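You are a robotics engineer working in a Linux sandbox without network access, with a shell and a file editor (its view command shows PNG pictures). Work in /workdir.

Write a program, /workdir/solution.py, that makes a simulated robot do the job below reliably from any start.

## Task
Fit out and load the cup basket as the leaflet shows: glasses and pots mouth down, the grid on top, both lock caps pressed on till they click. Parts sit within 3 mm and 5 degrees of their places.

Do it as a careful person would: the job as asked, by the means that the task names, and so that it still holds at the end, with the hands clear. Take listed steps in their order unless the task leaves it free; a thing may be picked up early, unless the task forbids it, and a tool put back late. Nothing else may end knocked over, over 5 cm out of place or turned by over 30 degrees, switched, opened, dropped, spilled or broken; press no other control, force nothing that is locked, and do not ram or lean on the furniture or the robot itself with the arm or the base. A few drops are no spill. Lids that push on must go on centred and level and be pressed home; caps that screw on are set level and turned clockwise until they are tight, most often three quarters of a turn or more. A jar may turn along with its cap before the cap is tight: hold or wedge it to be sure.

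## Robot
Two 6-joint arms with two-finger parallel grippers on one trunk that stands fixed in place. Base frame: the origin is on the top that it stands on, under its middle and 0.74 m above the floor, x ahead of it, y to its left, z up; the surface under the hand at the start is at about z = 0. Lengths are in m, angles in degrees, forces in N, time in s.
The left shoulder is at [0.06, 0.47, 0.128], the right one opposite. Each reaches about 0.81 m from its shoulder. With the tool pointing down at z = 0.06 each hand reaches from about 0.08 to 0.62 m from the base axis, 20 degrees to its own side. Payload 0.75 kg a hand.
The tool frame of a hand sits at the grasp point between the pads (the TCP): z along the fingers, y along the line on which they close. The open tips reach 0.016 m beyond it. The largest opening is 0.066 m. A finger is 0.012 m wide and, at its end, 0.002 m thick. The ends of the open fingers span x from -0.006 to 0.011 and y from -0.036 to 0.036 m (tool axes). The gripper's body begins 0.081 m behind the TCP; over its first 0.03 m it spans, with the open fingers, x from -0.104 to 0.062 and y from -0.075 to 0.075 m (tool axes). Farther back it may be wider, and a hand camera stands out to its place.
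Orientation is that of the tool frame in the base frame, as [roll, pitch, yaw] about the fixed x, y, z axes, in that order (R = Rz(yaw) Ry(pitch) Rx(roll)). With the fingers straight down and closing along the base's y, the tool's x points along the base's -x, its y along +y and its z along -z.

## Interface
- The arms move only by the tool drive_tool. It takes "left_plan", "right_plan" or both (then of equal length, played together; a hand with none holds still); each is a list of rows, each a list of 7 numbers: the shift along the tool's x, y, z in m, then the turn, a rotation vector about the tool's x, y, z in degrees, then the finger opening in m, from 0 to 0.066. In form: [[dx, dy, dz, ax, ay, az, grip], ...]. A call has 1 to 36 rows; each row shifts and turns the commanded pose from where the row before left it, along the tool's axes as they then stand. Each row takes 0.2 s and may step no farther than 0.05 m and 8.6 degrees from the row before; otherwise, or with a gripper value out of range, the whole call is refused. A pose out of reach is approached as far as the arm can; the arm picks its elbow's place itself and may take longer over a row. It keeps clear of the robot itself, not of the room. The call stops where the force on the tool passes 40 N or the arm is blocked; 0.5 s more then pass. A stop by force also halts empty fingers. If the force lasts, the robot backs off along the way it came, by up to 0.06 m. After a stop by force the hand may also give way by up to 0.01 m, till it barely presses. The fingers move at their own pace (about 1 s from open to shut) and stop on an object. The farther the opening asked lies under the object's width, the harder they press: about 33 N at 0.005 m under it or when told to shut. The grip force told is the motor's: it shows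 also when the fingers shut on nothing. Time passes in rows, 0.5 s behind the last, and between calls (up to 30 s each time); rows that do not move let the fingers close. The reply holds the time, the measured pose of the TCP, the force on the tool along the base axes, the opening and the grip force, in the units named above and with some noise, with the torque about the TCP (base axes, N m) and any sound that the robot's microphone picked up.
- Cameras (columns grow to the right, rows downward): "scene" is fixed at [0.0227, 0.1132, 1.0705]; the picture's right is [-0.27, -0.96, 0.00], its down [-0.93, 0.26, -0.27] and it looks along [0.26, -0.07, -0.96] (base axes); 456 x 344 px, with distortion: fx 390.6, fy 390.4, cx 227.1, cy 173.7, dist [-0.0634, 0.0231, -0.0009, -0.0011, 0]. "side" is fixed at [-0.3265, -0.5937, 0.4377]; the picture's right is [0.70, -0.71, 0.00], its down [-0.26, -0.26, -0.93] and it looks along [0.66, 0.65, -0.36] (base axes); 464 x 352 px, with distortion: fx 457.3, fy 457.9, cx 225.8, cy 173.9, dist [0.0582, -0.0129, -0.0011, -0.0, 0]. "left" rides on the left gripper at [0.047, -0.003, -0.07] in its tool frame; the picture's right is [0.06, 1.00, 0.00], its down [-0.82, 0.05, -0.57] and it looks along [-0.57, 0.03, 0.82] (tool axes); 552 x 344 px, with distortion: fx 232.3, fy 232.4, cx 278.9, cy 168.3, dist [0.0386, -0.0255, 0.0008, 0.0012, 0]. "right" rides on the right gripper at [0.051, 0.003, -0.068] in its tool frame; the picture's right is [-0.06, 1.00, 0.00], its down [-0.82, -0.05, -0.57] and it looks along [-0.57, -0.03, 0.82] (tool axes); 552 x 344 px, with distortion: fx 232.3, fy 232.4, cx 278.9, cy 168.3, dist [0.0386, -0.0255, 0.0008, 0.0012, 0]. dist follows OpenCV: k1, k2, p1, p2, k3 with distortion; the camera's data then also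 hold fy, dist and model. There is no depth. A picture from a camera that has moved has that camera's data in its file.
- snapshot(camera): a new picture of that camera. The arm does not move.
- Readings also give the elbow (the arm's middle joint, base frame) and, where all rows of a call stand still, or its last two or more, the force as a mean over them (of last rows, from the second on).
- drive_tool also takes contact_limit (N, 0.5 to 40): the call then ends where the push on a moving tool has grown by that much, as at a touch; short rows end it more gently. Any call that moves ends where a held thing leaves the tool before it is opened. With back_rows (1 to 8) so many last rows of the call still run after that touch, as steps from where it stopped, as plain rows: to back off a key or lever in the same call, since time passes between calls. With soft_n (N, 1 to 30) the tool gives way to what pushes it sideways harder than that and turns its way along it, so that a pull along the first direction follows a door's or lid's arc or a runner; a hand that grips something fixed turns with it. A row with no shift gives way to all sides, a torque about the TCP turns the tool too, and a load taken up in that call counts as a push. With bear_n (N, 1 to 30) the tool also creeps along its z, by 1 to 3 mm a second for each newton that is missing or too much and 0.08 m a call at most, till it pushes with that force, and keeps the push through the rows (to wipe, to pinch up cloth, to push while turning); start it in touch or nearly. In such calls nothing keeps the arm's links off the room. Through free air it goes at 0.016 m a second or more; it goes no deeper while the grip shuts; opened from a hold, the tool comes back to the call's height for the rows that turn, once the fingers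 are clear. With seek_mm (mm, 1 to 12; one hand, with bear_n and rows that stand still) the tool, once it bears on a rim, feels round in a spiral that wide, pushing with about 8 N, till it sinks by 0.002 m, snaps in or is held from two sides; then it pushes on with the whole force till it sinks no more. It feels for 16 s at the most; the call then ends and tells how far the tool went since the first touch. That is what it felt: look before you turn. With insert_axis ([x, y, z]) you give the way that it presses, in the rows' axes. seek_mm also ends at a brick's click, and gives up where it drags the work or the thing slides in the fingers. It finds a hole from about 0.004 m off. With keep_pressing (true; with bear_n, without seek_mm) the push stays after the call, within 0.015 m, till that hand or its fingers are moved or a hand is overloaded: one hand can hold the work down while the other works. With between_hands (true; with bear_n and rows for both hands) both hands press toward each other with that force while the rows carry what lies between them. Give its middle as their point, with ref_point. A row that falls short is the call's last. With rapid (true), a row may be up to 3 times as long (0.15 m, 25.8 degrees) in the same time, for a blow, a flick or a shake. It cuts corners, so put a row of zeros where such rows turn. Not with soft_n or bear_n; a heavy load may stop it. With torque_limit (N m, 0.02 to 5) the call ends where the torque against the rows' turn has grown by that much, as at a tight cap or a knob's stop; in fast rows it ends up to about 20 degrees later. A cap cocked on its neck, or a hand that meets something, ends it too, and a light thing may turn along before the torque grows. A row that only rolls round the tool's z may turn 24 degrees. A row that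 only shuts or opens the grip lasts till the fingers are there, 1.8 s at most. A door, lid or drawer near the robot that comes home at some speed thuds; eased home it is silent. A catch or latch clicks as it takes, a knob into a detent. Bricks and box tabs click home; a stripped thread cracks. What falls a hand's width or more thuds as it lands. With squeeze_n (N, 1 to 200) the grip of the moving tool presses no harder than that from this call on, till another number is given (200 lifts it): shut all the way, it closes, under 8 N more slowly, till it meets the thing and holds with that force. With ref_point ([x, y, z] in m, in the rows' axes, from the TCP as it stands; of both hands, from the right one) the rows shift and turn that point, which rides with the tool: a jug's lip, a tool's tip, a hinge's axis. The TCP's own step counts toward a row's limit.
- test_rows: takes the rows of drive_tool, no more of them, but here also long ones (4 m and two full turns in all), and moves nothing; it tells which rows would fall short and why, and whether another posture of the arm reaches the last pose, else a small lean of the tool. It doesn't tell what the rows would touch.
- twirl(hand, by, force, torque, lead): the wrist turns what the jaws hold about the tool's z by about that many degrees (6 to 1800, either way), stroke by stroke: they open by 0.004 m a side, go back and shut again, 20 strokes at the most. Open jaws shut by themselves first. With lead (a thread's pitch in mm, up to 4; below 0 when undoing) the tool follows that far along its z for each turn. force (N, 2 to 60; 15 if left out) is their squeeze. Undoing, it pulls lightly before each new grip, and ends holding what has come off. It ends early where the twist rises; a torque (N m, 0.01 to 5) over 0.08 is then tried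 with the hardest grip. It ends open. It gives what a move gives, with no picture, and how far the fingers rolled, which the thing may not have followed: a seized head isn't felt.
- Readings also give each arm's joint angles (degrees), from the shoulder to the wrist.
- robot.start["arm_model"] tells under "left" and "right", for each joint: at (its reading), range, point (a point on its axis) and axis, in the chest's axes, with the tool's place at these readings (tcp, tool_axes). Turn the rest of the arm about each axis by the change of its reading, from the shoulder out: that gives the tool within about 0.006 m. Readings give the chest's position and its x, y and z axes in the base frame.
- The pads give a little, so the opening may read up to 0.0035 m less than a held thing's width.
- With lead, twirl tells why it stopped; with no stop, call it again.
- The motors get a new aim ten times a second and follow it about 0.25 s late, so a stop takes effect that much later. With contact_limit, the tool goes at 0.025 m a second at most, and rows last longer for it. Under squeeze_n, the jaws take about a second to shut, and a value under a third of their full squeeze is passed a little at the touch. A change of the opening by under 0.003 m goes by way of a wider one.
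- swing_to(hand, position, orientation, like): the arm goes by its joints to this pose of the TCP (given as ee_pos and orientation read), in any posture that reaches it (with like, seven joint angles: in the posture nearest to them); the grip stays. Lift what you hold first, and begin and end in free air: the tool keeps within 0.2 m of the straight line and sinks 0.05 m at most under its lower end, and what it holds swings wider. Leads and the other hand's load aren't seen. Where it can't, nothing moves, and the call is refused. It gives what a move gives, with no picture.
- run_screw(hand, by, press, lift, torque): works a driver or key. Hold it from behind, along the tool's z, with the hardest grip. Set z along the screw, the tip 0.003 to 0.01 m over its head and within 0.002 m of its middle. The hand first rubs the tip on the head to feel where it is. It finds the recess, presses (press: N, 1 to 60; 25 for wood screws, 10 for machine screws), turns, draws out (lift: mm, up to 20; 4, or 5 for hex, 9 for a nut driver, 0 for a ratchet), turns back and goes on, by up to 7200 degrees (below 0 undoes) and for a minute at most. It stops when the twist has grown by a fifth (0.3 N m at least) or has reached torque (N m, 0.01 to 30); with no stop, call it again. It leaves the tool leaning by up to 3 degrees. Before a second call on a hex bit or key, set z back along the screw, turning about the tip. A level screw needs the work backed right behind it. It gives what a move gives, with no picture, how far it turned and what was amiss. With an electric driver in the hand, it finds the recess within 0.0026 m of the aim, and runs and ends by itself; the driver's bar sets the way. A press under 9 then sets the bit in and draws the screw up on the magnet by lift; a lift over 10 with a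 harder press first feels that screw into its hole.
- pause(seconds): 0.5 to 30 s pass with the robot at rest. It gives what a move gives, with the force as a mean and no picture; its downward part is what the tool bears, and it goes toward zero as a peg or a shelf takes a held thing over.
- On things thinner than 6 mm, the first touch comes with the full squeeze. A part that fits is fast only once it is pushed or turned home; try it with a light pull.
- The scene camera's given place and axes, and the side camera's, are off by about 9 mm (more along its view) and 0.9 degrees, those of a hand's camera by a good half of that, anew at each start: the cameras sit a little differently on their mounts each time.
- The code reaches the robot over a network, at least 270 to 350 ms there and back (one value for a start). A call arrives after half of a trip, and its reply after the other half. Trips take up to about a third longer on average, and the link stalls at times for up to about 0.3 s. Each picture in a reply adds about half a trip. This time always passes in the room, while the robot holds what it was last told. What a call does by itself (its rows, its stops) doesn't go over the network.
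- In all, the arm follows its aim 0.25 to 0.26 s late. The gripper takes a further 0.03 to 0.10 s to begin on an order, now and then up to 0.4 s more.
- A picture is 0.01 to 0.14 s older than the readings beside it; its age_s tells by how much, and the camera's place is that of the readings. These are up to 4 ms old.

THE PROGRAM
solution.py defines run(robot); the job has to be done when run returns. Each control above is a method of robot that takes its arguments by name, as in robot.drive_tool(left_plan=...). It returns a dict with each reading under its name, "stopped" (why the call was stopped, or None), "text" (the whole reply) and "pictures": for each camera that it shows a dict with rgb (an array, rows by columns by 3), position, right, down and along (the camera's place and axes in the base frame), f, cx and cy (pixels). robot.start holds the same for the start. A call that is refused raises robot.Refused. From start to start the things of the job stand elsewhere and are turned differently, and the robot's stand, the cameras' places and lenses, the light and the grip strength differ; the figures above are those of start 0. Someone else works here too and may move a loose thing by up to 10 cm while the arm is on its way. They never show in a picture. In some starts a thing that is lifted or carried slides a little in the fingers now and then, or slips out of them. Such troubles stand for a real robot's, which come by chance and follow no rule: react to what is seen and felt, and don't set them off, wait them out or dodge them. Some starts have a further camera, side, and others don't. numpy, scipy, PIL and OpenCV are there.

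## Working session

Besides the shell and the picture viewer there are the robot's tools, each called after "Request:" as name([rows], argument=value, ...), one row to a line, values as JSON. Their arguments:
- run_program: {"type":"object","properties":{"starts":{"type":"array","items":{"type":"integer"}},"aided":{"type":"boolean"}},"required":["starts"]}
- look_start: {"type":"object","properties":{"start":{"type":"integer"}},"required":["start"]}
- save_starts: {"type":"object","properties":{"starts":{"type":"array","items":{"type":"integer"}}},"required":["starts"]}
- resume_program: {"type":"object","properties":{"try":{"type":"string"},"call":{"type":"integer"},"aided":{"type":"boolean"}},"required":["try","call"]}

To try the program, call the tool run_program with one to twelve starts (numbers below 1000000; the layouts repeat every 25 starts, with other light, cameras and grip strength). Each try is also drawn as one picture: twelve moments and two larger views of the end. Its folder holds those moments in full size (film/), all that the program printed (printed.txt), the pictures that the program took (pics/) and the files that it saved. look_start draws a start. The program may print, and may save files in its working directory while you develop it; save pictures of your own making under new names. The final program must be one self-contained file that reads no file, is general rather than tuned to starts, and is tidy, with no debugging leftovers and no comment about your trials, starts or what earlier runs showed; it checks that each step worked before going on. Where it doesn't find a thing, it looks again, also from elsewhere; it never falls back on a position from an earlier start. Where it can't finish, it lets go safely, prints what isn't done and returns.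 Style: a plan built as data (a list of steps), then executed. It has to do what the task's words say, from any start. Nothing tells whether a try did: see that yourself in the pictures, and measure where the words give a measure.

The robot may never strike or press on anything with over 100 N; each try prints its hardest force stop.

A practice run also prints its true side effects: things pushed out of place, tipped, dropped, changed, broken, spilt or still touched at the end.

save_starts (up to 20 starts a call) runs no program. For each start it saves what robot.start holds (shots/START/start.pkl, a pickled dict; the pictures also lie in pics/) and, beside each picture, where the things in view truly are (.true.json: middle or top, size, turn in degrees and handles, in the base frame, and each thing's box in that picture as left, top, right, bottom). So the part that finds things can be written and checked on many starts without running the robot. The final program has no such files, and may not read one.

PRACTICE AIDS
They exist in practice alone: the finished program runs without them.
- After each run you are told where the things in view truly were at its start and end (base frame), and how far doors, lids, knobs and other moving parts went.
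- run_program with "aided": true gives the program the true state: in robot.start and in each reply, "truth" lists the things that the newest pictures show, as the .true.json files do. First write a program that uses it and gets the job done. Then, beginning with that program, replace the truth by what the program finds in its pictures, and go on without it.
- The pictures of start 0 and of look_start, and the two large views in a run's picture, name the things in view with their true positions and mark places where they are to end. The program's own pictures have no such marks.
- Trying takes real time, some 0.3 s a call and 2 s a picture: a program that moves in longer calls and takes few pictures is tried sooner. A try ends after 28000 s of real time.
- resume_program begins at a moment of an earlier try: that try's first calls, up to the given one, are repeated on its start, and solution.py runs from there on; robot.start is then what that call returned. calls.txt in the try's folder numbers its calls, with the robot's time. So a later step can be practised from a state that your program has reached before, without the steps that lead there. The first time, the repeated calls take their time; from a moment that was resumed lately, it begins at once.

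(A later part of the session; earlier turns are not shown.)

View /workdir/runs/043_start126/film.png

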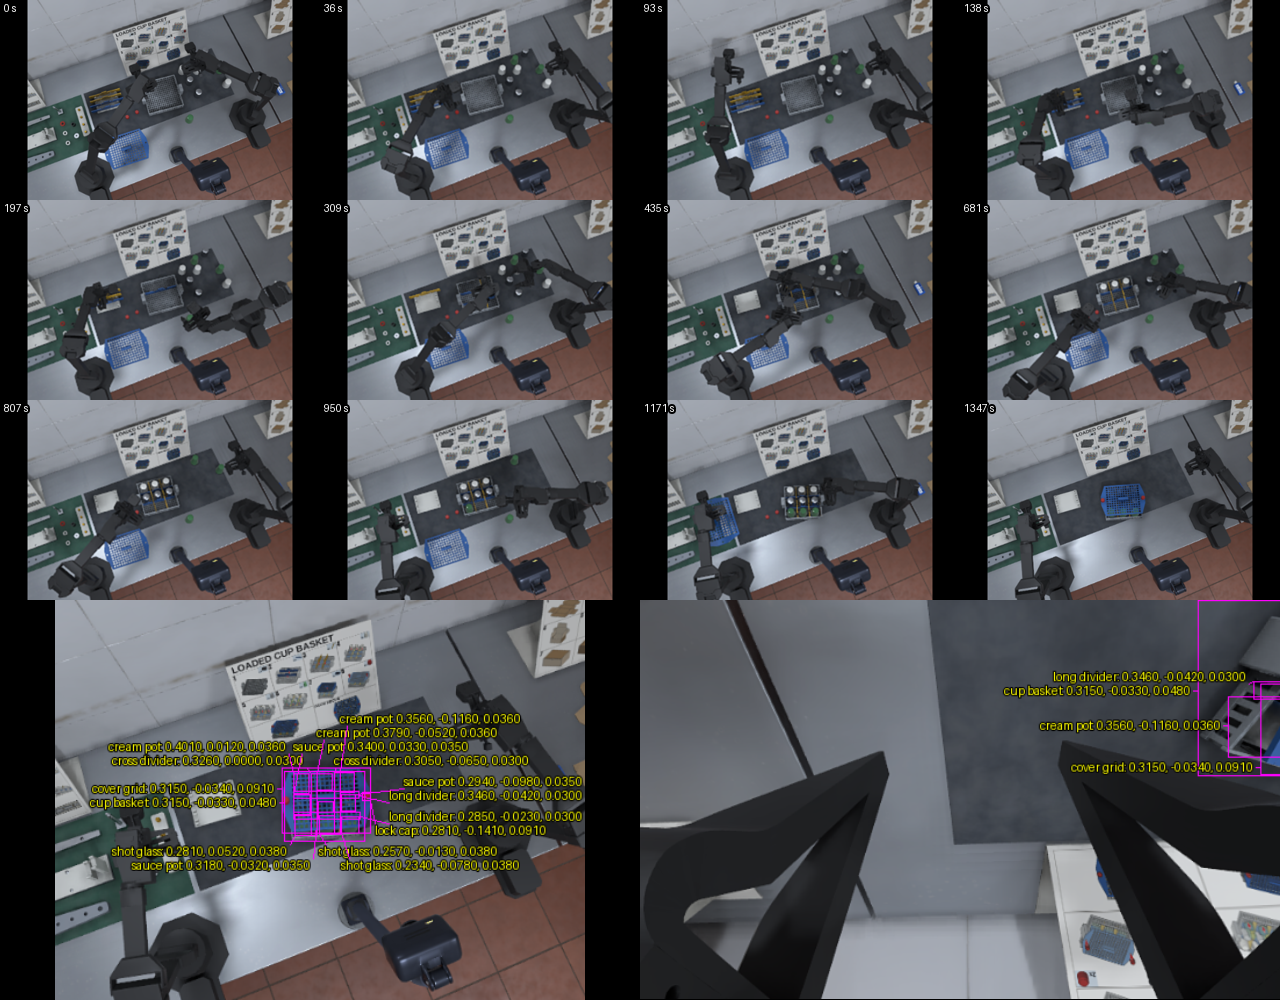

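```bash
cd /workdir && ./lg 043_start126 1020 1215 200
```

```text
1021    go right [285.1 -79.5 133.9] [ 56.  62.  75.  10.  74. -76.]
1029     fit#712 found_near basket[187] 113/130 shot glass[187] 58/73 shot glass[188] 36/38 [ 0.3 -1.2  0.3  3.2 -2.5  5.5  0.8 -0.  -1.3  2.7 14.3 -0. ]
1029     fit#713 found_near basket[187] 112/131 shot glass[187] 58/73 shot glass[188] 36/38 [  0.3  -1.2   0.3   3.4  -2.6   5.4  -0.6   0.    0.2   2.7 -25.   -0. ]
1032    settle right [ 0.3  0.1 -0.2  1.6  3.2 -0.9] F [0.7 1.  0.6]
1032     fit#717 found_near basket[189] 98/115 shot glass[189] 62/74 shot glass[190] 41/43 [ 0.4 -1.2  0.5  4.2  0.   3.7  0.2 -0.1 -0.2  1.1  5.5 -0. ]
1032     fit#718 found_near basket[189] 98/115 shot glass[189] 62/74 shot glass[190] 41/43 [ 0.4 -1.2  0.5  4.2  0.   3.7  0.2 -0.1 -0.2  1.1  5.5 -0. ]
1037    settle right [-0.3 -0.3 -1.   0.9  5.8 -2.4] F [-0.3 -0.6  0.4]
1037     fit#722 found_near basket[191] 56/75 shot glass[191] 65/73 shot glass[192] 37/48 [-0.3 -0.3  0.5 -0.7  1.9  1.9 -0.7  0.   0.6 -3.3 -9.6 -0. ]
1037     fit#723 found_near basket[191] 56/75 shot glass[191] 65/73 shot glass[192] 37/48 [-0.3 -0.3  0.5 -0.7  1.9  1.9 -0.7  0.   0.6 -3.3 -9.6 -0. ]
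1037   miss [-0.3  0.1  6.3 -5.2  1.   2.1] F [-0.3 -0.6  0.4] pad [ 0.7  0.  47.3] w 36.9
1045    settle right [ 0.2 -0.5  0.1  1.4 -1.  -1.4] F [ 2.   3.2 -1.1]
1045     fit#727 found_near basket[193] 47/66 shot glass[193] 64/73 shot glass[194] 30/46 [-0.4 -0.4  0.6 -2.5  2.1  2.6  0.   0.  -0.  -0.4 -0.3 -0. ]
1045     fit#728 found_near basket[193] 47/66 shot glass[193] 64/73 shot glass[194] 30/46 [-0.4 -0.4  0.6 -2.5  2.1  2.6  0.   0.  -0.  -0.4 -0.3 -0. ]
1045   miss [ 0.   0.4  4.5 -2.4  0.6 -0.1] F [ 2.   3.2 -1.1] pad [ 0.7 -0.  47.4] w 36.9
1049    grip right 44.900000000000006 44.9 F [-1.3 -1.4  1.6]
1053    grip right 66.0 66.0 F [-0.1 -0.7 -3.2]
1053     fit#732 check basket[195] 110/117 shot glass[195] 90/97 shot glass[196] 51/73 [ 0.4  0.   0.7 -1.1 -1.1  4.1  1.3  0.   1.6  2.6  1.1 -0.1]
1053     fit#733 check basket[195] 110/117 shot glass[195] 90/97 shot glass[196] 51/73 [ 0.4  0.   0.7 -1.1 -1.1  4.1  1.3  0.   1.6  2.6  1.1 -0.1]
1053     presence shot glass 0.70
1053   CHECK shot glass [ 0.6 -0.3  0.8  3.7  2.1 -4.2] True
1053 STEP grid (0, 0, 73.5, 0) cpu 143
1053    go right [ 325.5 -100.7  210.4] [ 52.  73.  77.   6.  68. -18.]
1057    go left [293.   96.8 230. ] [-58.  81.  85.  -1.  59.   1.]
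1059     fit#737 check basket[197] 185/201 cream pot[197] 66/71 cream pot[198] 67/70 [ 0.3 -0.3 -0.  -3.4  3.1  0.  -0.2  0.1  0.1  1.4  1.5 -0. ]
1059     fit#738 check basket[197] 185/201 cream pot[197] 66/71 cream pot[198] 67/70 [ 0.3 -0.3 -0.  -3.4  3.1  0.  -0.2  0.1  0.1  1.4  1.5 -0. ]
1059     presence cream pot 0.81
1059   CHECK cream pot [-0.5  0.3  0.1  4.8 -1.7 -0. ] True
1059     fit#739 check basket[197] 183/196 cream pot[197] 64/67 cream pot[198] 66/73 [ 0.  -0.  -0.1 -0.9 -0.1  0.1 -0.6  0.3  0.   2.2 -2.8  0. ]
1059     fit#740 check basket[197] 182/197 cream pot[197] 64/67 cream pot[198] 66/73 [ 0.  -0.1 -0.  -1.1 -0.1  0.2  0.8  0.2  0.   1.6 -1.9  0. ]
1059     presence cream pot 0.80
1059   CHECK cream pot [-0.7  0.3  0.1  3.1 -2.7 -0.1] True
1059     fit#741 check basket[197] 184/196 cream pot[197] 65/65 cream pot[198] 78/83 [  0.    0.   -0.    0.4  -0.2  -0.2   0.   -1.1   0.1 -16.1 -10.9  -0. ]
1059     fit#742 check basket[197] 184/196 cream pot[197] 65/65 cream pot[198] 78/83 [  0.    0.   -0.    0.4  -0.2  -0.2   0.   -1.1   0.1 -16.1 -10.9  -0. ]
1059     presence cream pot 0.80
1059   CHECK cream pot [  0.   -1.1   0.1 -16.5 -10.7   0.2] True
1059     fit#743 check basket[197] 175/181 sauce pot[197] 60/71 sauce pot[198] 63/71 [ -0.1  -0.    0.   -0.3   0.5  -0.   -0.5  -1.    0.5 -18.5   5.3  -0. ]
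1059     fit#744 check basket[197] 175/181 sauce pot[197] 60/71 sauce pot[198] 63/71 [ -0.1  -0.    0.   -0.3   0.5  -0.   -0.5  -1.    0.5 -18.5   5.3  -0. ]
1059     presence sauce pot 0.68
1059   CHECK sauce pot [ -0.5  -1.    0.4 -18.2   4.8   0. ] True
1059     fit#745 check basket[197] 183/196 sauce pot[197] 60/64 sauce pot[198] 64/80 [  0.1   0.   -0.1   0.3  -0.7  -0.   -0.3  -0.5   0.3 -20.6  -1.4  -0. ]
1059     fit#746 check basket[197] 183/196 sauce pot[197] 60/64 sauce pot[198] 64/80 [  0.1   0.   -0.1   0.3  -0.7  -0.   -0.3  -0.5   0.3 -20.6  -1.4  -0. ]
1059     presence sauce pot 0.67
1059   CHECK sauce pot [ -0.4  -0.5   0.4 -20.9  -0.7   0. ] True
1059     fit#747 check basket[197] 176/181 sauce pot[197] 60/63 sauce pot[198] 61/74 [ -0.   -0.   -0.1  -0.1   0.3  -0.7   1.1  -1.4   0.3 -12.5 -13.2   0. ]
1059     fit#748 check basket[197] 184/197 sauce pot[197] 60/63 sauce pot[198] 60/74 [  0.   -0.1  -0.   -0.6  -0.1  -0.7   1.1   0.1   0.3 -14.2 -13.4   0.1]
1059     presence sauce pot 0.70
1059   CHECK sauce pot [  1.1  -1.3   0.4 -12.4 -13.5   0.7] True
1059     fit#749 check basket[197] 174/180 shot glass[197] 55/61 shot glass[198] 36/56 [-0.1 -0.   0.2 -0.7  0.6  1.   0.9  1.9 -0.   8.5 -8.3 -0. ]
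1059     fit#750 check basket[197] 174/180 shot glass[197] 55/61 shot glass[198] 36/56 [ -0.1  -0.    0.1  -0.5   0.4   0.9  -0.4   0.6  -0.1  10.4 -10.7  -0.1]
1059     presence shot glass 0.73
1059   CHECK shot glass [ 1.   2.  -0.3  9.2 -8.9 -1. ] True
1059     fit#751 check basket[197] 180/192 shot glass[197] 61/85 shot glass[198] 70/86 [ 0.1  0.1 -0.1  0.6 -0.9 -0.2 -0.1  1.   0.4  8.1  4.  -0. ]
1059     fit#752 check basket[197] 182/195 shot glass[197] 63/85 shot glass[198] 47/85 [ 0.2  0.2 -0.2  0.8 -1.4 -0.4 -1.2 -0.3 -1.1 -0.3 27.2 -0.1]
1059     presence shot glass 0.72
1059   CHECK shot glass [-0.2  0.9  0.6  7.5  5.   0.2] True
1059     fit#753 check basket[197] 182/198 shot glass[197] 65/76 shot glass[198] 36/40 [-0.  -0.1  0.1 -0.4  0.2  0.   0.1  0.1  1.   6.3  7.1 -0.1]
1059     fit#754 check basket[197] 182/198 shot glass[197] 65/76 shot glass[198] 36/40 [-0.  -0.1  0.1 -0.4  0.2  0.   0.1  0.1  1.   6.3  7.1 -0.1]
1059     presence shot glass 0.74
1059   CHECK shot glass [ 0.1  0.2  0.9  6.7  6.9 -0.1] True
1059    go left [279.9 427.  228. ] [-10. 104. 104.   0.  91. -10.]
1065    go right [ 268.1 -154.4  171.1] [ 56.  97. 120.  -0.  25.   0.]
1067    go left [358.1 -20.7 145.8] [-56.  36.  30.  -6.  88.  40.]
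1071     fit#758 look_from basket[199] 110/146 [-1.   0.9  0.7  0.1  0.7 -6.5]
1071   pick left grid [136.  255.2   1.1 -93.4   0.8] lean 10 at [ 0.  0. 17.] cost 7.2
1071    go left [160.1 273.8 147. ] [-58. 110. 124.  -6.  67.  38.]
1076     presence grid 0.85
1079    settle left [-1.  -0.1 -0.1 -0.7  1.9  5.1] F [0.3 0.3 1.9]
1079     fit#761 grasp grid[201] 322/323 grid[202] 224/227 [ 0.2 -0.1  0.1 -1.7  1.1  0.3]
1079     fit#762 grasp grid[202] 226/227 [ 0.1 -0.1  0.   0.1 -0.  -0.1]
1079     presence grid 0.85
1080    settle left [ 0.6 -1.   0.6  3.6  6.1  0.5] F [-0.4 -0.4 -0.8]
1084    settle left [-0.2  0.8 -0.4 -2.7  4.1 -6.8] F [ 0.8 -1.6  0.6]
1086    grip left 0 13.3 F [ 0.4 -2.2  3.7]
1090    go left [358.  -20.5 182.2] [-56.  33.  17.  -6.  98.  39.]
1095     fit#766 found_near basket[204] 0/0 grid[204] 176/179 [   0.     0.     0.     0.     0.     0.    -0.4   -0.    -0.4   12.3 -109.4    2.3]
1095     fit#767 found_near basket[204] 0/0 grid[204] 176/179 [ 0.   0.   0.   0.   0.   0.  -0.4  0.  -0.3 12.3 -9.4  1.7]
1095    go left [358.  -22.1 146.3] [-58.  25.   8.  -3. 104.  38.]
1097     fit#768 found_near basket[205] 0/0 grid[205] 176/179 [ 0.   0.   0.   0.   0.   0.   0.  -0.   0.1  0.4 -0.2 -0.1]
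1097     fit#769 found_near basket[205] 0/0 grid[205] 176/179 [ 0.   0.   0.   0.   0.   0.   0.  -0.   0.1  0.4 -0.2 -0.1]
1097 TROUBLE the place of the grid is out of reach
1097    go left [329.9 427.  228. ] [-8. 95. 96.  0. 89. -8.]
1102    go right [308.3 -94.8 269.3] [56. 68. 58. -0. 89.  0.]
1104 STEP grid (0, 0, 73.5, 0) cpu 146
1104 SLIDE [-64.7  -4.5]
1104   pick right basket [358.2 -20.2   2.  -96.2   0. ] lean 10 at [113.   0.  58.] cost 6.3
1104    go right [ 368.1 -160.7  187.5] [ 42.  69.  75.   7.  77. 137.]
1111     presence basket 0.80
1114    settle right [-0.4 -0.8  0.8 -4.2  1.5  0.8] F [-0.6 -0.2  2.4]
1114     fit#775 grasp basket[207] 172/203 basket[208] 132/160 [ 0.3  0.  -0.3  1.7 -1.6  0.5]
1114     fit#776 grasp basket[208] 137/160 [ 0.2  0.2 -0.3  0.1  0.5 -0.9]
1114     presence basket 0.78
1116    settle right [-0.6 -1.   1.9  0.9 -0.8  2.3] F [-1.8 -0.8 -1. ]
1123    settle right [ 0.3 -0.6  0.2 -0.9 -1.4  0.8] F [ 1.1  0.6 -0.9]
1125    grip right 0 43.5 F [0.4 1.4 0.1]
1132    grip right 51.7 52.4 F [ 7.8  2.2 -1.5]
1135    grip right 66.0 65.6 F [-0.1  0.7 -2.7]
1135    go right [ 251.  -104.8  268.7] [62. 76. 68. -0. 87.  0.]
1142 STEP grid (0, 0, 73.5, 0) cpu 149
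1142 SLIDE [-27.6   8.5]
1142   pick right basket [ 321.1  -33.3    2.  -103.6    0. ] lean 10 at [113.   0.  58.] cost 6.7
1142    go right [ 312.8 -173.8  187.5] [ 47.  79.  87.   5.  73. 149.]
1152     presence basket 0.67
1155    settle right [ 2.   0.8 -1.4 -3.1  2.  -0.4] F [0.6 0.6 1.8]
1155     fit#786 grasp basket[210] 166/213 basket[211] 126/169 [ 0.3  0.1  0.2  2.8 -0.8  0.3]
1155     fit#787 grasp basket[211] 135/169 [ 0.2  0.1 -0.1  0.1  0.3 -0.4]
1155     presence basket 0.66
1156    settle right [ 0.7  0.2  1.5 -0.5 -0.8  1.2] F [2.4 2.9 0.7]
1160    settle right [ 0.5 -0.5  0.7  1.2 -3.8 -2.3] F [ 1.8  3.1 -1.5]
1162    grip right 0 43.5 F [ 4.6  5.2 -0.1]
1167    grip right 51.7 52.0 F [ 4.3  0.9 -3.2]
1171    grip right 66.0 65.6 F [-0.6  0.1 -2.6]
1171    go right [ 251.  -104.8  268.7] [62. 76. 68. -0. 87.  0.]
1178 STEP grid (0, 0, 73.5, 0) cpu 152
1178    go right [ 209.8 -206.4  193. ] [ 60. 115. 128.  -0.  34.   0.]
1183    go left [309.3 -35.8 182.4] [-63.  25.   0.  -3. 112.  44.]
1188     fit#798 found_near basket[214] 0/0 grid[214] 176/179 [ 0.   0.   0.   0.   0.   0.  -0.1  0.1  0.1 -6.5 -0.   1.1]
1188     fit#799 found_near basket[214] 0/0 grid[214] 176/179 [ 0.   0.   0.   0.   0.   0.  -0.1  0.1  0.1 -6.5 -0.   1.1]
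1188    go left [309.1 -35.8 146.3] [-63.  33.  23.  -3.  98.  45.]
1191     fit#800 found_near basket[215] 0/0 grid[215] 178/179 [ 0.   0.   0.   0.   0.   0.   0.  -0.  -0.   0.6  0.   0.1]
1191     fit#801 found_near basket[215] 0/0 grid[215] 178/179 [ 0.   0.   0.   0.   0.   0.   0.  -0.  -0.   0.6  0.   0.1]
1201    settle left [ 0.1  0.1 -3.2 -1.1 -1.7 -0.6] F [-2.2  3.6 -3.4]
1201     fit#802 found_near basket[216] 0/0 grid[216] 176/179 [ 0.   0.   0.   0.   0.   0.   0.  -0.   0.   0.2 -0.2  0.3]
1201     fit#803 found_near basket[216] 0/0 grid[216] 176/179 [ 0.   0.   0.   0.   0.   0.   0.  -0.   0.   0.2 -0.2  0.3]
1201   miss [-0.4  0.2 26.3  1.  -1.1  0.1] F [-2.2  3.6 -3.4] pad [ 0.3  0.  17.6] w 13.3
1204     fit#804 found_near basket[217] 0/0 grid[217] 178/179 [ 0.   0.   0.   0.   0.   0.   0.  -0.   0.  -0.8 -2.6 -0.3]
1204     fit#805 found_near basket[217] 0/0 grid[217] 178/179 [ 0.   0.   0.   0.   0.   0.   0.  -0.   0.  -0.8 -2.6 -0.3]
1204   miss [-0.9  1.1 16.1  4.2 -6.9 -6. ] F [ 3.9 -6.5  5.5] pad [ 0.3  0.  17.6] w 13.3
1213    settle left [ 0.  -0.6  4.2  3.6  3.2  8. ] F [  5.8 -10.2   0.7]
1213     fit#806 found_near basket[218] 0/0 grid[218] 177/179 [ 0.   0.   0.   0.   0.   0.  -0.   0.   0.  -0.3  0.3 -0.2]
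1213     fit#807 found_near basket[218] 0/0 grid[218] 177/179 [ 0.   0.   0.   0.   0.   0.  -0.   0.   0.  -0.3  0.3 -0.2]
1213   miss [-0.1 -0.7 18.4 -4.1  3.  -8.5] F [  5.8 -10.2   0.7] pad [ 0.3  0.  17.6] w 13.3
```

```bash
cd /workdir && cat lg; grep -l "SLIDE" runs/0[34]*/log.txt | wc -l; for f in runs/03[3-9]*/log.txt runs/04*/log.txt; do awk -v f=$f '/STEP/{s=$3" "$4} /SLIDE/{print f, $1, s, $3,$4,$5}' $f; done | grep -v divider
```

```text
#!/bin/bash
# lg run t0 t1 [width] : condensed log between two times
awk -v a=$2 -v b=$3 '$1+0>=a && $1+0<=b' /workdir/runs/$1/log.txt | grep -v "track_mesh\|sight_basket\|detect\|creep" | cut -c1-${4:-175}
26
runs/033_start77/log.txt 380 cream pot [ 49.7 -55.1]
runs/033_start77/log.txt 845 grid (0, [-18.4 7. ]
runs/033_start77/log.txt 893 grid (0, [-12.1 19.5] 
runs/033_start77/log.txt 942 grid (0, [-11.5 16.6] 
runs/033_start78/log.txt 713 sauce pot [-19.7 -19.7] 
runs/033_start78/log.txt 753 sauce pot [-15.4 -11.7] 
runs/033_start83/log.txt 303 cream pot [ -9.1 -39.2]
runs/033_start94/log.txt 391 cream pot [ 6.3 -41.4]
runs/034_start101/log.txt 1626 sauce pot [-9.1 4.1] 
runs/034_start101/log.txt 1678 sauce pot [-5.9 -0.2] 
runs/034_start101/log.txt 1710 sauce pot [-5. -1.5] 
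runs/034_start102/log.txt 351 cream pot [ 37.6 -50.6]
runs/034_start103/log.txt 1276 sauce pot [ -9.3 -18.4]
runs/034_start103/log.txt 1312 sauce pot [-18.5 -9.7] 
runs/035_start107/log.txt 376 cream pot [ 9.2 -52.6]
runs/035_start111/log.txt 363 cream pot [ -7.5 -45.9]
runs/035_start113/log.txt 543 cream pot [-10.2 -15.8] 
runs/037_start113/log.txt 586 cream pot [ -9.1 -18.4]
runs/037_start119/log.txt 398 cream pot [ -2.3 -32.3]
runs/037_start136/log.txt 501 cream pot [ 14.8 -56.6]
runs/037_start88/log.txt 600 cream pot [ -9. -17.5]
runs/040_start119/log.txt 343 cream pot [ -5.6 -28.3]
runs/040_start126/log.txt 448 cream pot [ 56.1 -32.5]
runs/040_start128/log.txt 646 sauce pot [-19.7 -19.5] 
runs/040_start128/log.txt 684 sauce pot [-13.9 -11.7] 
runs/040_start132/log.txt 389 cream pot [ 9.6 -52.6]
runs/040_start133/log.txt 309 cream pot [ -8.9 -38.5]
runs/043_start126/log.txt 1104 grid (0, [-64.7 -4.5] 
runs/043_start126/log.txt 1142 grid (0, [-27.6 8.5] 
```

```bash
cd /workdir && grep -h "CHECK\|SLIDE\|TROUBLE" runs/033_start77/log.txt | awk '$1>800' | cut -c1-90; echo; grep -h "CHECK\|SLIDE\|TROUBLE" runs/040_start128/log.txt | awk '$1>400' | cut -c1-90;  awk '$1>=1120 && $1<=1175' runs/043_start126/log.txt | grep "creep\|grip" | cut -c1-150;  awk '$1>=1200 && $1<=1350' runs/043_start126/log.txt | grep "creep\|grip\|CHECK\|miss\|STEP" | cut -c1-120
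```

```text
 838   CHECK shot glass [-0.1  1.   0.9  7.6  2.2  2.1] True
 845   CHECK cream pot [-1.1  0.4  0.1 -7.   4.9 -5.5] True
 845   CHECK cream pot [ 0.   0.5  0.3  4.   2.5 -0.7] True
 845   CHECK cream pot [-0.2  0.3  0.3 -7.5 -3.  -0. ] True
 845   CHECK sauce pot [-0.5 -0.1  0.6 -9.9  8.5  0.1] True
 845   CHECK sauce pot [-0.6  0.5  0.5 -5.9  3.2 -0.3] True
 845   CHECK sauce pot [ -1.1   0.3   0.5 -12.2   1.3   0.2] True
 845   CHECK shot glass [ 0.5  1.5  0.8 16.8 -7.2 -0.6] True
 845   CHECK shot glass [-0.1  1.3  0.7  6.8 -1.4  0.3] True
 845   CHECK shot glass [-0.5  1.3  1.2  6.4  7.8  0.7] True
 845 SLIDE [-18.4   7. ]
 893   CHECK cream pot [-0.6  0.6  0.4 -2.9 -2.1 -0.7] True
 893   CHECK cream pot [ 0.2  0.6  0.4  8.   1.2 -0.1] True
 893   CHECK cream pot [-0.2  0.7  0.4  1.  -1.9 -0. ] True
 893   CHECK sauce pot [ -0.3  -0.3   0.5 -18.3   3.4   0.2] True
 893   CHECK sauce pot [ -1.3   0.2   0.4 -12.1  15.7  -0.1] True
 893   CHECK sauce pot [-1.5  0.6  0.6 -3.6  9.2 -0. ] True
 893   CHECK shot glass [ 0.4  1.9  0.7 17.1 -2.5  0.2] True
 893   CHECK shot glass [-0.2  1.6  0.5  7.5 -1.6 -0.4] True
 893   CHECK shot glass [ 0.2  1.5  0.9 10.2 -5.1  0.3] True
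 893 SLIDE [-12.1  19.5]
 942   CHECK cream pot [-0.6  0.5  0.5 -0.5 -1.8 -0.1] True
 942   CHECK cream pot [ 0.5  0.3  0.5  4.4 -2.7 -0.1] True
 942   CHECK cream pot [-0.3  0.7  0.4  3.3 -1.  -0.1] True
 942   CHECK sauce pot [ -0.2  -0.7   0.6 -17.6   3.5   0.3] True
 942   CHECK sauce pot [-0.9  0.2  0.5 -7.7  9.7 -0.1] True
 942   CHECK sauce pot [-1.4  0.5  0.6 -2.4  7.2  0. ] True
 942   CHECK shot glass [ 0.8  1.7  0.6 19.3 -7.5 -0.3] True
 942   CHECK shot glass [-0.1  1.3  0.5  7.6  0.1 -0.2] True
 942   CHECK shot glass [0.  1.2 0.8 7.  1.9 0.7] True
 942 SLIDE [-11.5  16.6]
 982   CHECK cream pot [-0.3  0.8  0.4 -2.2 -1.2 -0.2] True
 982   CHECK cream pot [ 0.9  0.9  0.4  3.8  2.7 -0.1] True
 982   CHECK cream pot [ 0.8  1.9  0.4  0.9 -3.3  0.1] True
 982   CHECK sauce pot [  0.3  -0.4   0.6 -17.4   2.    0.2] True
 982   CHECK sauce pot [ -0.4   0.7   0.5 -11.4  14.7  -0.3] True
 982   CHECK sauce pot [ -0.1   1.4   0.5 -10.2   5.8  -0.1] True
 982   CHECK shot glass [ 1.   1.7  0.8 14.4 -1.   0.1] True
 982   CHECK shot glass [  1.5   2.1   0.5   8.  -15.6  -0.1] False
 982   CHECK shot glass [ 1.7  3.1  0.6 14.1 -6.6  0.5] False
 982 TROUBLE a shot glass does not sit right, a shot glass does not sit right
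1038   CHECK shot glass [-0.5  0.3  1.2  3.2  0.1  1.6] True
1080   CHECK shot glass [-0.   0.6  1.2  9.8 -1.5  0.7] True
1086   CHECK cream pot [-0.5  0.7  0.  -2.   3.4 -1.1] True
1086   CHECK cream pot [ 0.9  0.9  0.2  3.5  0.9 -0. ] True
1086   CHECK cream pot [ 0.6  1.8  0.4 -5.5 -1.2  0. ] True
1086   CHECK sauce pot [ -0.2  -0.5   0.5 -16.6  12.2   0. ] True
1086   CHECK sauce pot [  0.4   0.5   0.6 -13.    0.3   0.1] True
1086   CHECK sauce pot [  0.4   1.    0.7 -19.2  -6.1   0.3] True
1086   CHECK shot glass [ 1.4  1.1  0.7  9.1 -9.5 -0.9] True
1086   CHECK shot glass [-0.3  0.8  0.4  5.7 -6.1  0.3] True
1086   CHECK shot glass [-1.1  0.2  1.3 -1.1 11.4  0.6] True
1140   CHECK grid [ 0.7  0.3 -0.3 -0.7 -6.4 -0.7] True
1186   CHECK lock cap [-1.2 -0.6  1.3 -2.1 -2.6  1.3] True
1238   CHECK lock cap [ -0.4  -0.4   1.4   8.2 -15.4   0.1] True

 438   CHECK cream pot [0.4 0.2 0.4 0.1 0.5 1.6] True
 494   CHECK cream pot [ 0.7  0.7 -0.1  0.9 -1.9  1.2] True
 589   CHECK cream pot [-0.4 -0.9  0.3 -5.1  2.2  1.9] True
 646   CHECK sauce pot [-0.   0.2  0.4  2.1 11.5 -3.1] True
 646 SLIDE [-19.7 -19.5]
 684 SLIDE [-13.9 -11.7]
 757   CHECK sauce pot [ 1.1 -0.6  0.4 -2.   3.3 -5.7] True
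 770 TROUBLE the sauce pot is not where it was
 824   CHECK sauce pot [-0.  -0.1  0.1 -0.1  7.7 -3.1] True
 872   CHECK shot glass [ 0.1 -0.3  0.8  2.9 -3.1 -3.9] True
 925   CHECK shot glass [ 0.9 -0.5  0.6 -2.3 -2.2 -2.1] True
 972   CHECK shot glass [ 0.1  0.5  0.6 -0.7 -6.9 -6.6] True
 976   CHECK cream pot [ 0.7  0.1  0.4  0.8 -6.3  3.6] True
 976   CHECK cream pot [ 0.7  0.7  0.3 -1.9 -5.7  0.5] True
 976   CHECK cream pot [ 0.2 -0.8  0.1 -2.6  0.2 -0.7] True
 976   CHECK sauce pot [0.3 0.3 0.5 5.5 6.2 0.4] True
 976   CHECK sauce pot [ 1.2 -0.3  0.3  7.8  5.3  0. ] True
 976   CHECK sauce pot [ 0.4 -0.   0.2  4.4  3.6 -0.2] True
 976   CHECK shot glass [-0.6 -0.2  0.9  0.6  9.7 -0.1] True
 976   CHECK shot glass [  1.8  -0.8   0.6  -7.2 -19.4   0.1] True
 976   CHECK shot glass [  0.9   1.3   0.3  18.3 -21.7  -0.1] True
1028   CHECK grid [ 0.7  0.   0.3  3.  -3.8  1.4] True
1077   CHECK lock cap [-0.9  0.1  1.   3.   4.4 -6.4] True
1142   CHECK lock cap [-0.1 -0.5 -0.2 -2.4 13.1  2.4] True
1120      creep right [ 1.1  0.8 -1.   0.6  3.4 -4.3] F [1.3 1.3 0.8] trim [ 0.5 -0.1  2.   1.5 -1.  -1.6]
1121      creep right [ 1.1  0.6 -0.7  0.7  5.1 -4.4] F [ 0.7  1.  -0.2] trim [ 1.   0.1  3.7  0.5 -1.8  0.8]
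1122      creep right [-0.7  1.1 -0.2 -1.8 -1.4  6. ] F [ 1.8  1.9 -0.9] trim [ 1.6  0.2  4.7 -1.2 -1.6  3.7]
1123      creep right [ 0.3 -0.6  0.2 -0.9 -1.4  0.8] F [ 1.1  0.6 -0.9] trim [ 2.3  0.2  5.  -0.3 -1.9  1.9]
1125    grip right 0 43.5 F [0.4 1.4 0.1]
1130      creep right [ -4.6  16.7  -1.1 -15.6   8.   86.2] F [9.8 3.5 0.4] trim [ 2.3  0.2  5.  -0.3 -1.9  1.9]
1132    grip right 51.7 52.4 F [ 7.8  2.2 -1.5]
1134      creep right [ 0.3 -0.   2.4  1.3 -0.9 -0.5] F [ 0.1  1.1 -2.5] trim [ 2.3  0.2  5.  -0.3 -1.9  1.9]
1135    grip right 66.0 65.6 F [-0.1  0.7 -2.7]
1155      creep right [ 2.   0.8 -1.4 -3.1  2.  -0.4] F [0.6 0.6 1.8] trim [ 0.  0.  0. -0. -0.  0.]
1156      creep right [ 0.7  0.2  1.5 -0.5 -0.8  1.2] F [2.4 2.9 0.7] trim [ 0.  0.  0. -0. -0.  0.]
1159      creep right [ 1.4  0.6  0.3 -3.9  1.6 -2.4] F [ 0.3 -0.6  1.4] trim [ 0.  0.  0. -0. -0.  0.]
1160      creep right [ 0.5 -0.5  0.7  1.2 -3.8 -2.3] F [ 1.8  3.1 -1.5] trim [-0.6  1.1  1.4  1.3  0.9 -0.6]
1162    grip right 0 43.5 F [ 4.6  5.2 -0.1]
1165      creep right [ -3.9  12.6  -0.8 -13.3  -0.1  52.5] F [7.5 3.5 0. ] trim [-0.6  1.1  1.4  1.3  0.9 -0.6]
1167    grip right 51.7 52.0 F [ 4.3  0.9 -3.2]
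1169      creep right [-1.4 -0.2 -1.3 -0.8 -0.4 -1.7] F [ 0.2  0.  -3.1] trim [-0.6  1.1  1.4  1.3  0.9 -0.6]
1171    grip right 66.0 65.6 F [-0.6  0.1 -2.6]
1200      creep left [-0.3  0.7  0.9  1.1  0.1  0.2] F [-5.6 10.2 -4.5] trim [ 3.   6.1 -3.6 -2.2  2.7  2.1]
1201      creep left [-0.3  0.2  3.2  1.  -1.7  0.6] F [-2.2  3.6 -3.4] trim [ 2.7  6.5 -1.7 -2.5  1.5  1.9]
1201   miss [-0.4  0.2 26.3  1.  -1.1  0.1] F [-2.2  3.6 -3.4] pad [ 0.3  0.  17.6] w 13.3
1204      creep left [-0.5  1.   5.2  6.  -5.2 -5.2] F [ 3.9 -6.5  5.5] trim [ 2.4  6.   1.1 -2.3 -1.1  2. ]
1204   miss [-0.9  1.1 16.1  4.2 -6.9 -6. ] F [ 3.9 -6.5  5.5] pad [ 0.3  0.  17.6] w 13.3
1206      creep left [-0.6  1.  -1.3 -1.2 -0.7 -0.4] F [-5.5  8.7 -3.3] trim [ 2.4  6.   1.1 -2.3 -1.1  2. ]
1207      creep left [-0.5  0.6  3.  -1.  -1.   3. ] F [-2.6  3.5 -3.8] trim [ 1.5  6.5  0.4 -1.7 -0.1  1. ]
1208      creep left [ 0.5  1.1  2.9  2.5 -3.   3.2] F [ 4.4 -8.9  1.3] trim [ 0.8  7.2  5.3 -1.2 -4.2  1.5]
1209      creep left [-0.1  0.6 -0.6 -1.  -0.9  1.6] F [  5.8 -10.5  -0.4] trim [ 0.4  8.4 10.8 -1.1 -7.2  2.5]
1210      creep left [-0.7 -0.2 -3.4 -4.2  2.8  0.5] F [  5.7 -10.8   0.8] trim [-0.1  9.1 11.4 -0.6 -7.1  2.6]
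1211      creep left [-0.5 -0.5 -0.9 -0.9  0.9 -0.6] F [-0.5  1.5 -2.5] trim [-0.4  9.5  8.1 -0.3 -5.1  2.3]
1212      creep left [-0.4 -0.4  0.3 -0.5  4.1  2.3] F [-5.7  8.5 -3.6] trim [-0.4  8.2  4.8 -0.3 -3.5  2. ]
1213      creep left [ 0.1 -0.6 -4.2 -3.1  3.1 -8.2] F [  5.8 -10.2   0.7] trim [-0.1  8.7  5.9 -1.2 -5.4  3.2]
1213   miss [-0.1 -0.7 18.4 -4.1  3.  -8.5] F [  5.8 -10.2   0.7] pad [ 0.3  0.  17.6] w 13.3
1215      creep left [ 0.3 -0.7 -0.  -1.4 -0.6 -2.1] F [ 0.   0.1 -3.8] trim [ 0.2  9.5  2.6 -1.1 -2.9  0.5]
1216      creep left [ 0.1 -0.4 -0.4  0.5  1.1 -2. ] F [ 0.6 -0.6 -1.4] trim [ 0.5  9.2  2.1 -0.6 -2.9  0. ]
1216   miss [-0.2 -0.3 23.1 -0.6  0.8 -1.9] F [ 0.6 -0.6 -1.4] pad [ 0.3  0.  17.6] w 13.3
1219      creep left [-0.6  1.2  5.2  5.2 -0.7 -4.9] F [ 4.8 -7.8  3.2] trim [ 0.5  9.2  2.1 -0.6 -2.9  0. ]
1219   miss [-0.7  1.2 16.   4.5 -6.9 -6.7] F [ 4.8 -7.8  3.2] pad [ 0.3  0.1 17.6] w 13.3
1221      creep left [ 0.8  0.5  0.9  6.  -1.6  0.2] F [-4.7  9.7 -2.3] trim [ 0.5  9.2  2.1 -0.6 -2.9  0. ]
1222      creep left [ 0.6 -0.1 -1.9 -4.1  5.9  0.3] F [ 2.6 -3.5  0.7] trim [ 1.   8.7  2.1 -1.7 -1.5  0.5]
1223      creep left [-0.8  0.8 -0.9  0.9  2.2  1.4] F [  5.9 -10.8   0.7] trim [ 1.5 12.   8.3 -2.1 -5.7  1.2]
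1224      creep left [-0.7  0.2 -0.6 -1.   0.6  1.1] F [-0.2 -0.6 -2.9] trim [ 1.1 12.   7.8 -2.9 -5.2  1.2]
1225      creep left [-0.2  0.4 -1.1  2.4 -3.   0.4] F [-1.4  3.9 -1.8] trim [ 0.7 11.6  6.5 -2.8 -4.6  1.2]
1225   miss [-0.6  0.2 21.7  0.6 -1.   0.7] F [-1.4  3.9 -1.8] pad [ 0.3  0.  17.6] w 13.3
1228      creep left [-1.1 -0.3 -4.8 -6.1  6.  -1.6] F [  6.6 -10.3   0.2] trim [ 0.7 11.6  6.5 -2.8 -4.6  1.2]
1228   miss [-1.2 -0.3  6.3 -6.8  5.5 -2.8] F [  6.6 -10.3   0.2] pad [ 0.3  0.  17.6] w 13.3
1230      creep left [-0.8  0.1  2.8 -0.6  0.   0.5] F [ 4.  -8.4 -0.7] trim [ 0.7 11.6  6.5 -2.8 -4.6  1.2]
1232    grip left 21.299999999999997 21.3 F [ 0.5  0.8 -1.2]
1234      creep left [ 1.1 -0.5 -1.8 -6.9 -4.7 -2.8] F [-4.2  8.6 -3.6] trim [ 0.7 11.6  6.5 -2.8 -4.6  1.2]
1236    grip left 66.0 66.0 F [ 1.6 -3.3  2.7]
1236   CHECK grid [-0.5  0.5  0.7  5.3 -6.  -2.3] True
1236 STEP lock cap (-113.0, 0, 79.5, 0) cpu 155
1250      creep left [-1.8  0.8 -0.5 -0.3 -1.2  2.1] F [-0.1 -1.3  1.4] trim [ 0.   0.1  0.1 -0.  -0.   0. ]
1251      creep left [-1.1 -0.2 -0.9 -0.6 -1.1  0.5] F [ 1.7 -1.3 -0.7] trim [ 0.   0.1  0.1 -0.  -0.   0. ]
1254      creep left [-1.3 -0.4 -0.6 -2.1  4.   2.2] F [ 0.9 -0.6  2. ] trim [ 0.   0.1  0.1 -0.  -0.   0. ]
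1254      creep left [ 0.2  0.1  1.4 -1.6  3.5 -5.8] F [ 2.5 -3.8 -2.1] trim [ 0.7  1.7  3.4 -0.8 -3.2  0.4]
1256    grip left 0 20.6 F [ 1.9 -1.   0.8]
1258      creep left [-0.4 -0.2 -1.4  0.   6.7  3.3] F [ 0.3 -0.3 -3.2] trim [ 0.7  1.7  3.4 -0.8 -3.2  0.4]
1265      creep left [ 1.8 -0.1 -1.1 -4.6  6.2 -3.1] F [ 5.4 -6.7  1.4] trim [ 0.1  0.1  0.3 -0.1 -0.3  0. ]
1266      creep left [ 0.6  0.4 -0.5 -3.   4.4 -1.5] F [ 5.4 -7.   1.1] trim [ 1.5  3.8  4.9 -0.9 -3.8  0.6]
1267      creep left [ 0.6 -0.3 -0.8  2.  -1.2 -0.6] F [ 5.3 -7.8  1.1] trim [ 2.   6.2  8.4 -1.5 -6.6  0.6]
1268      creep left [ 0.3 -0.4  0.6 -0.1 -0.9 -3.6] F [-2.9  4.8 -1.9] trim [ 2.5  5.9  6.9 -1.6 -4.7  0.9]
1268   miss [-0.3 -0.2 17.8  2.3  0.4 -3.3] F [-2.9  4.8 -1.9] pad [-0.7  0.  12.2] w 20.6
1271      creep left [-1.1  0.3 -0.7  0.7  0.5 -0.4] F [ 0.6 -1.1  1.8] trim [ 2.5  5.9  6.9 -1.6 -4.7  0.9]
1271   miss [-1.4  0.2  4.3  1.3  1.1  0.2] F [ 0.6 -1.1  1.8] pad [-0.5  0.  11.8] w 20.6
1278      creep left [-0.1 -0.   0.2 -0.   0.   0. ] F [ 0.7 -1.7  0.1] trim [ 2.5  5.9  6.9 -1.6 -4.7  0.9]
1279    grip left 28.6 28.6 F [ 2.2 -2.1  0.9]
1281      creep left [ 0.9 -0.4  2.2 -2.4  0.2 -1.5] F [ 0.   0.2 -2.6] trim [ 2.5  5.9  6.9 -1.6 -4.7  0.9]
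1283    grip left 66.0 65.5 F [-0.8  0.9 -3.1]
1283   CHECK lock cap [-1.3  0.7  1.   6.5  9.4  5.2] True
1283 STEP lock cap (113.0, 0, 79.5, 0) cpu 157
1300      creep left [1.1 0.4 0.1 1.  7.8 0.7] F [-0.8  0.2  2. ] trim [ 0.  0.  0. -0. -0.  0.]
1302      creep left [ 0.9  0.7  0.5 -3.4  8.5  4.3] F [ 1.1 -1.3 -1.5] trim [ 0.  0.  0. -0. -0.  0.]
1304      creep left [ 0.3 -0.2  0.9  0.9  5.4  4.5] F [ 1.  -0.9  2.5] trim [ 0.  0.  0. -0. -0.  0.]
1306    grip left 0 20.6 F [ 0.5 -0.2  4.7]
1308      creep left [-1.3 -1.5 -3.  -3.1  7.1  0.8] F [-0.8 -0.2 -3.3] trim [ 0.  0.  0. -0. -0.  0.]
1316      creep left [ 0.4 -0.7 -2.4  0.8 12.2 -2. ] F [  5.5 -10.4   1.8] trim [ 0.  0.  0. -0. -0.  0.]
1317      creep left [ 0.6 -1.1 -3.7 -0.5  3.1  1.5] F [  4.3 -11.2  -0.2] trim [ 1.1  4.8  7.5 -3.  -6.2  2.1]
1318      creep left [ 1.3 -0.2  8.3  3.4 -6.8 -2.1] F [-1.5  4.  -2.9] trim [ 2.1  6.1  5.9 -3.8 -4.1  3.3]
1319      creep left [ 0.2  0.  -0.7  1.9  0.2 -3.3] F [ 0.4 -2.1  2.1] trim [ 2.5  5.5 12.  -4.3 -9.7  4.3]
1319   miss [ 0.4 -0.2 16.6  1.2 -0.3 -3.8] F [ 0.4 -2.1  2.1] pad [-0.4  0.  10. ] w 20.6
1322      creep left [-1.  -0.7 -2.3 -3.7  4.4 -1.2] F [-1.1  1.7  0.5] trim [ 2.5  5.5 12.  -4.3 -9.7  4.3]
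1322   miss [-0.8 -0.5  2.5 -3.5  3.6 -2.5] F [-1.1  1.7  0.5] pad [-0.4 -0.1 10. ] w 20.6
1330      creep left [-0.1  0.   0.1 -1.5 -1.8  0.6] F [-0.7  1.  -1.5] trim [ 2.5  5.5 12.  -4.3 -9.7  4.3]
1332    grip left 28.6 28.6 F [-0.3 -0.3 -0.1]
1334      creep left [ 2.3  0.6  2.5 -0.7  6.  -4. ] F [-3.7  9.8 -2.5] trim [ 2.5  5.5 12.  -4.3 -9.7  4.3]
1336    grip left 66.0 65.6 F [ 0.1 -1.2  0.5]
1336   CHECK lock cap [-0.8 -0.8  0.6  5.4  7.1  7. ] True
```

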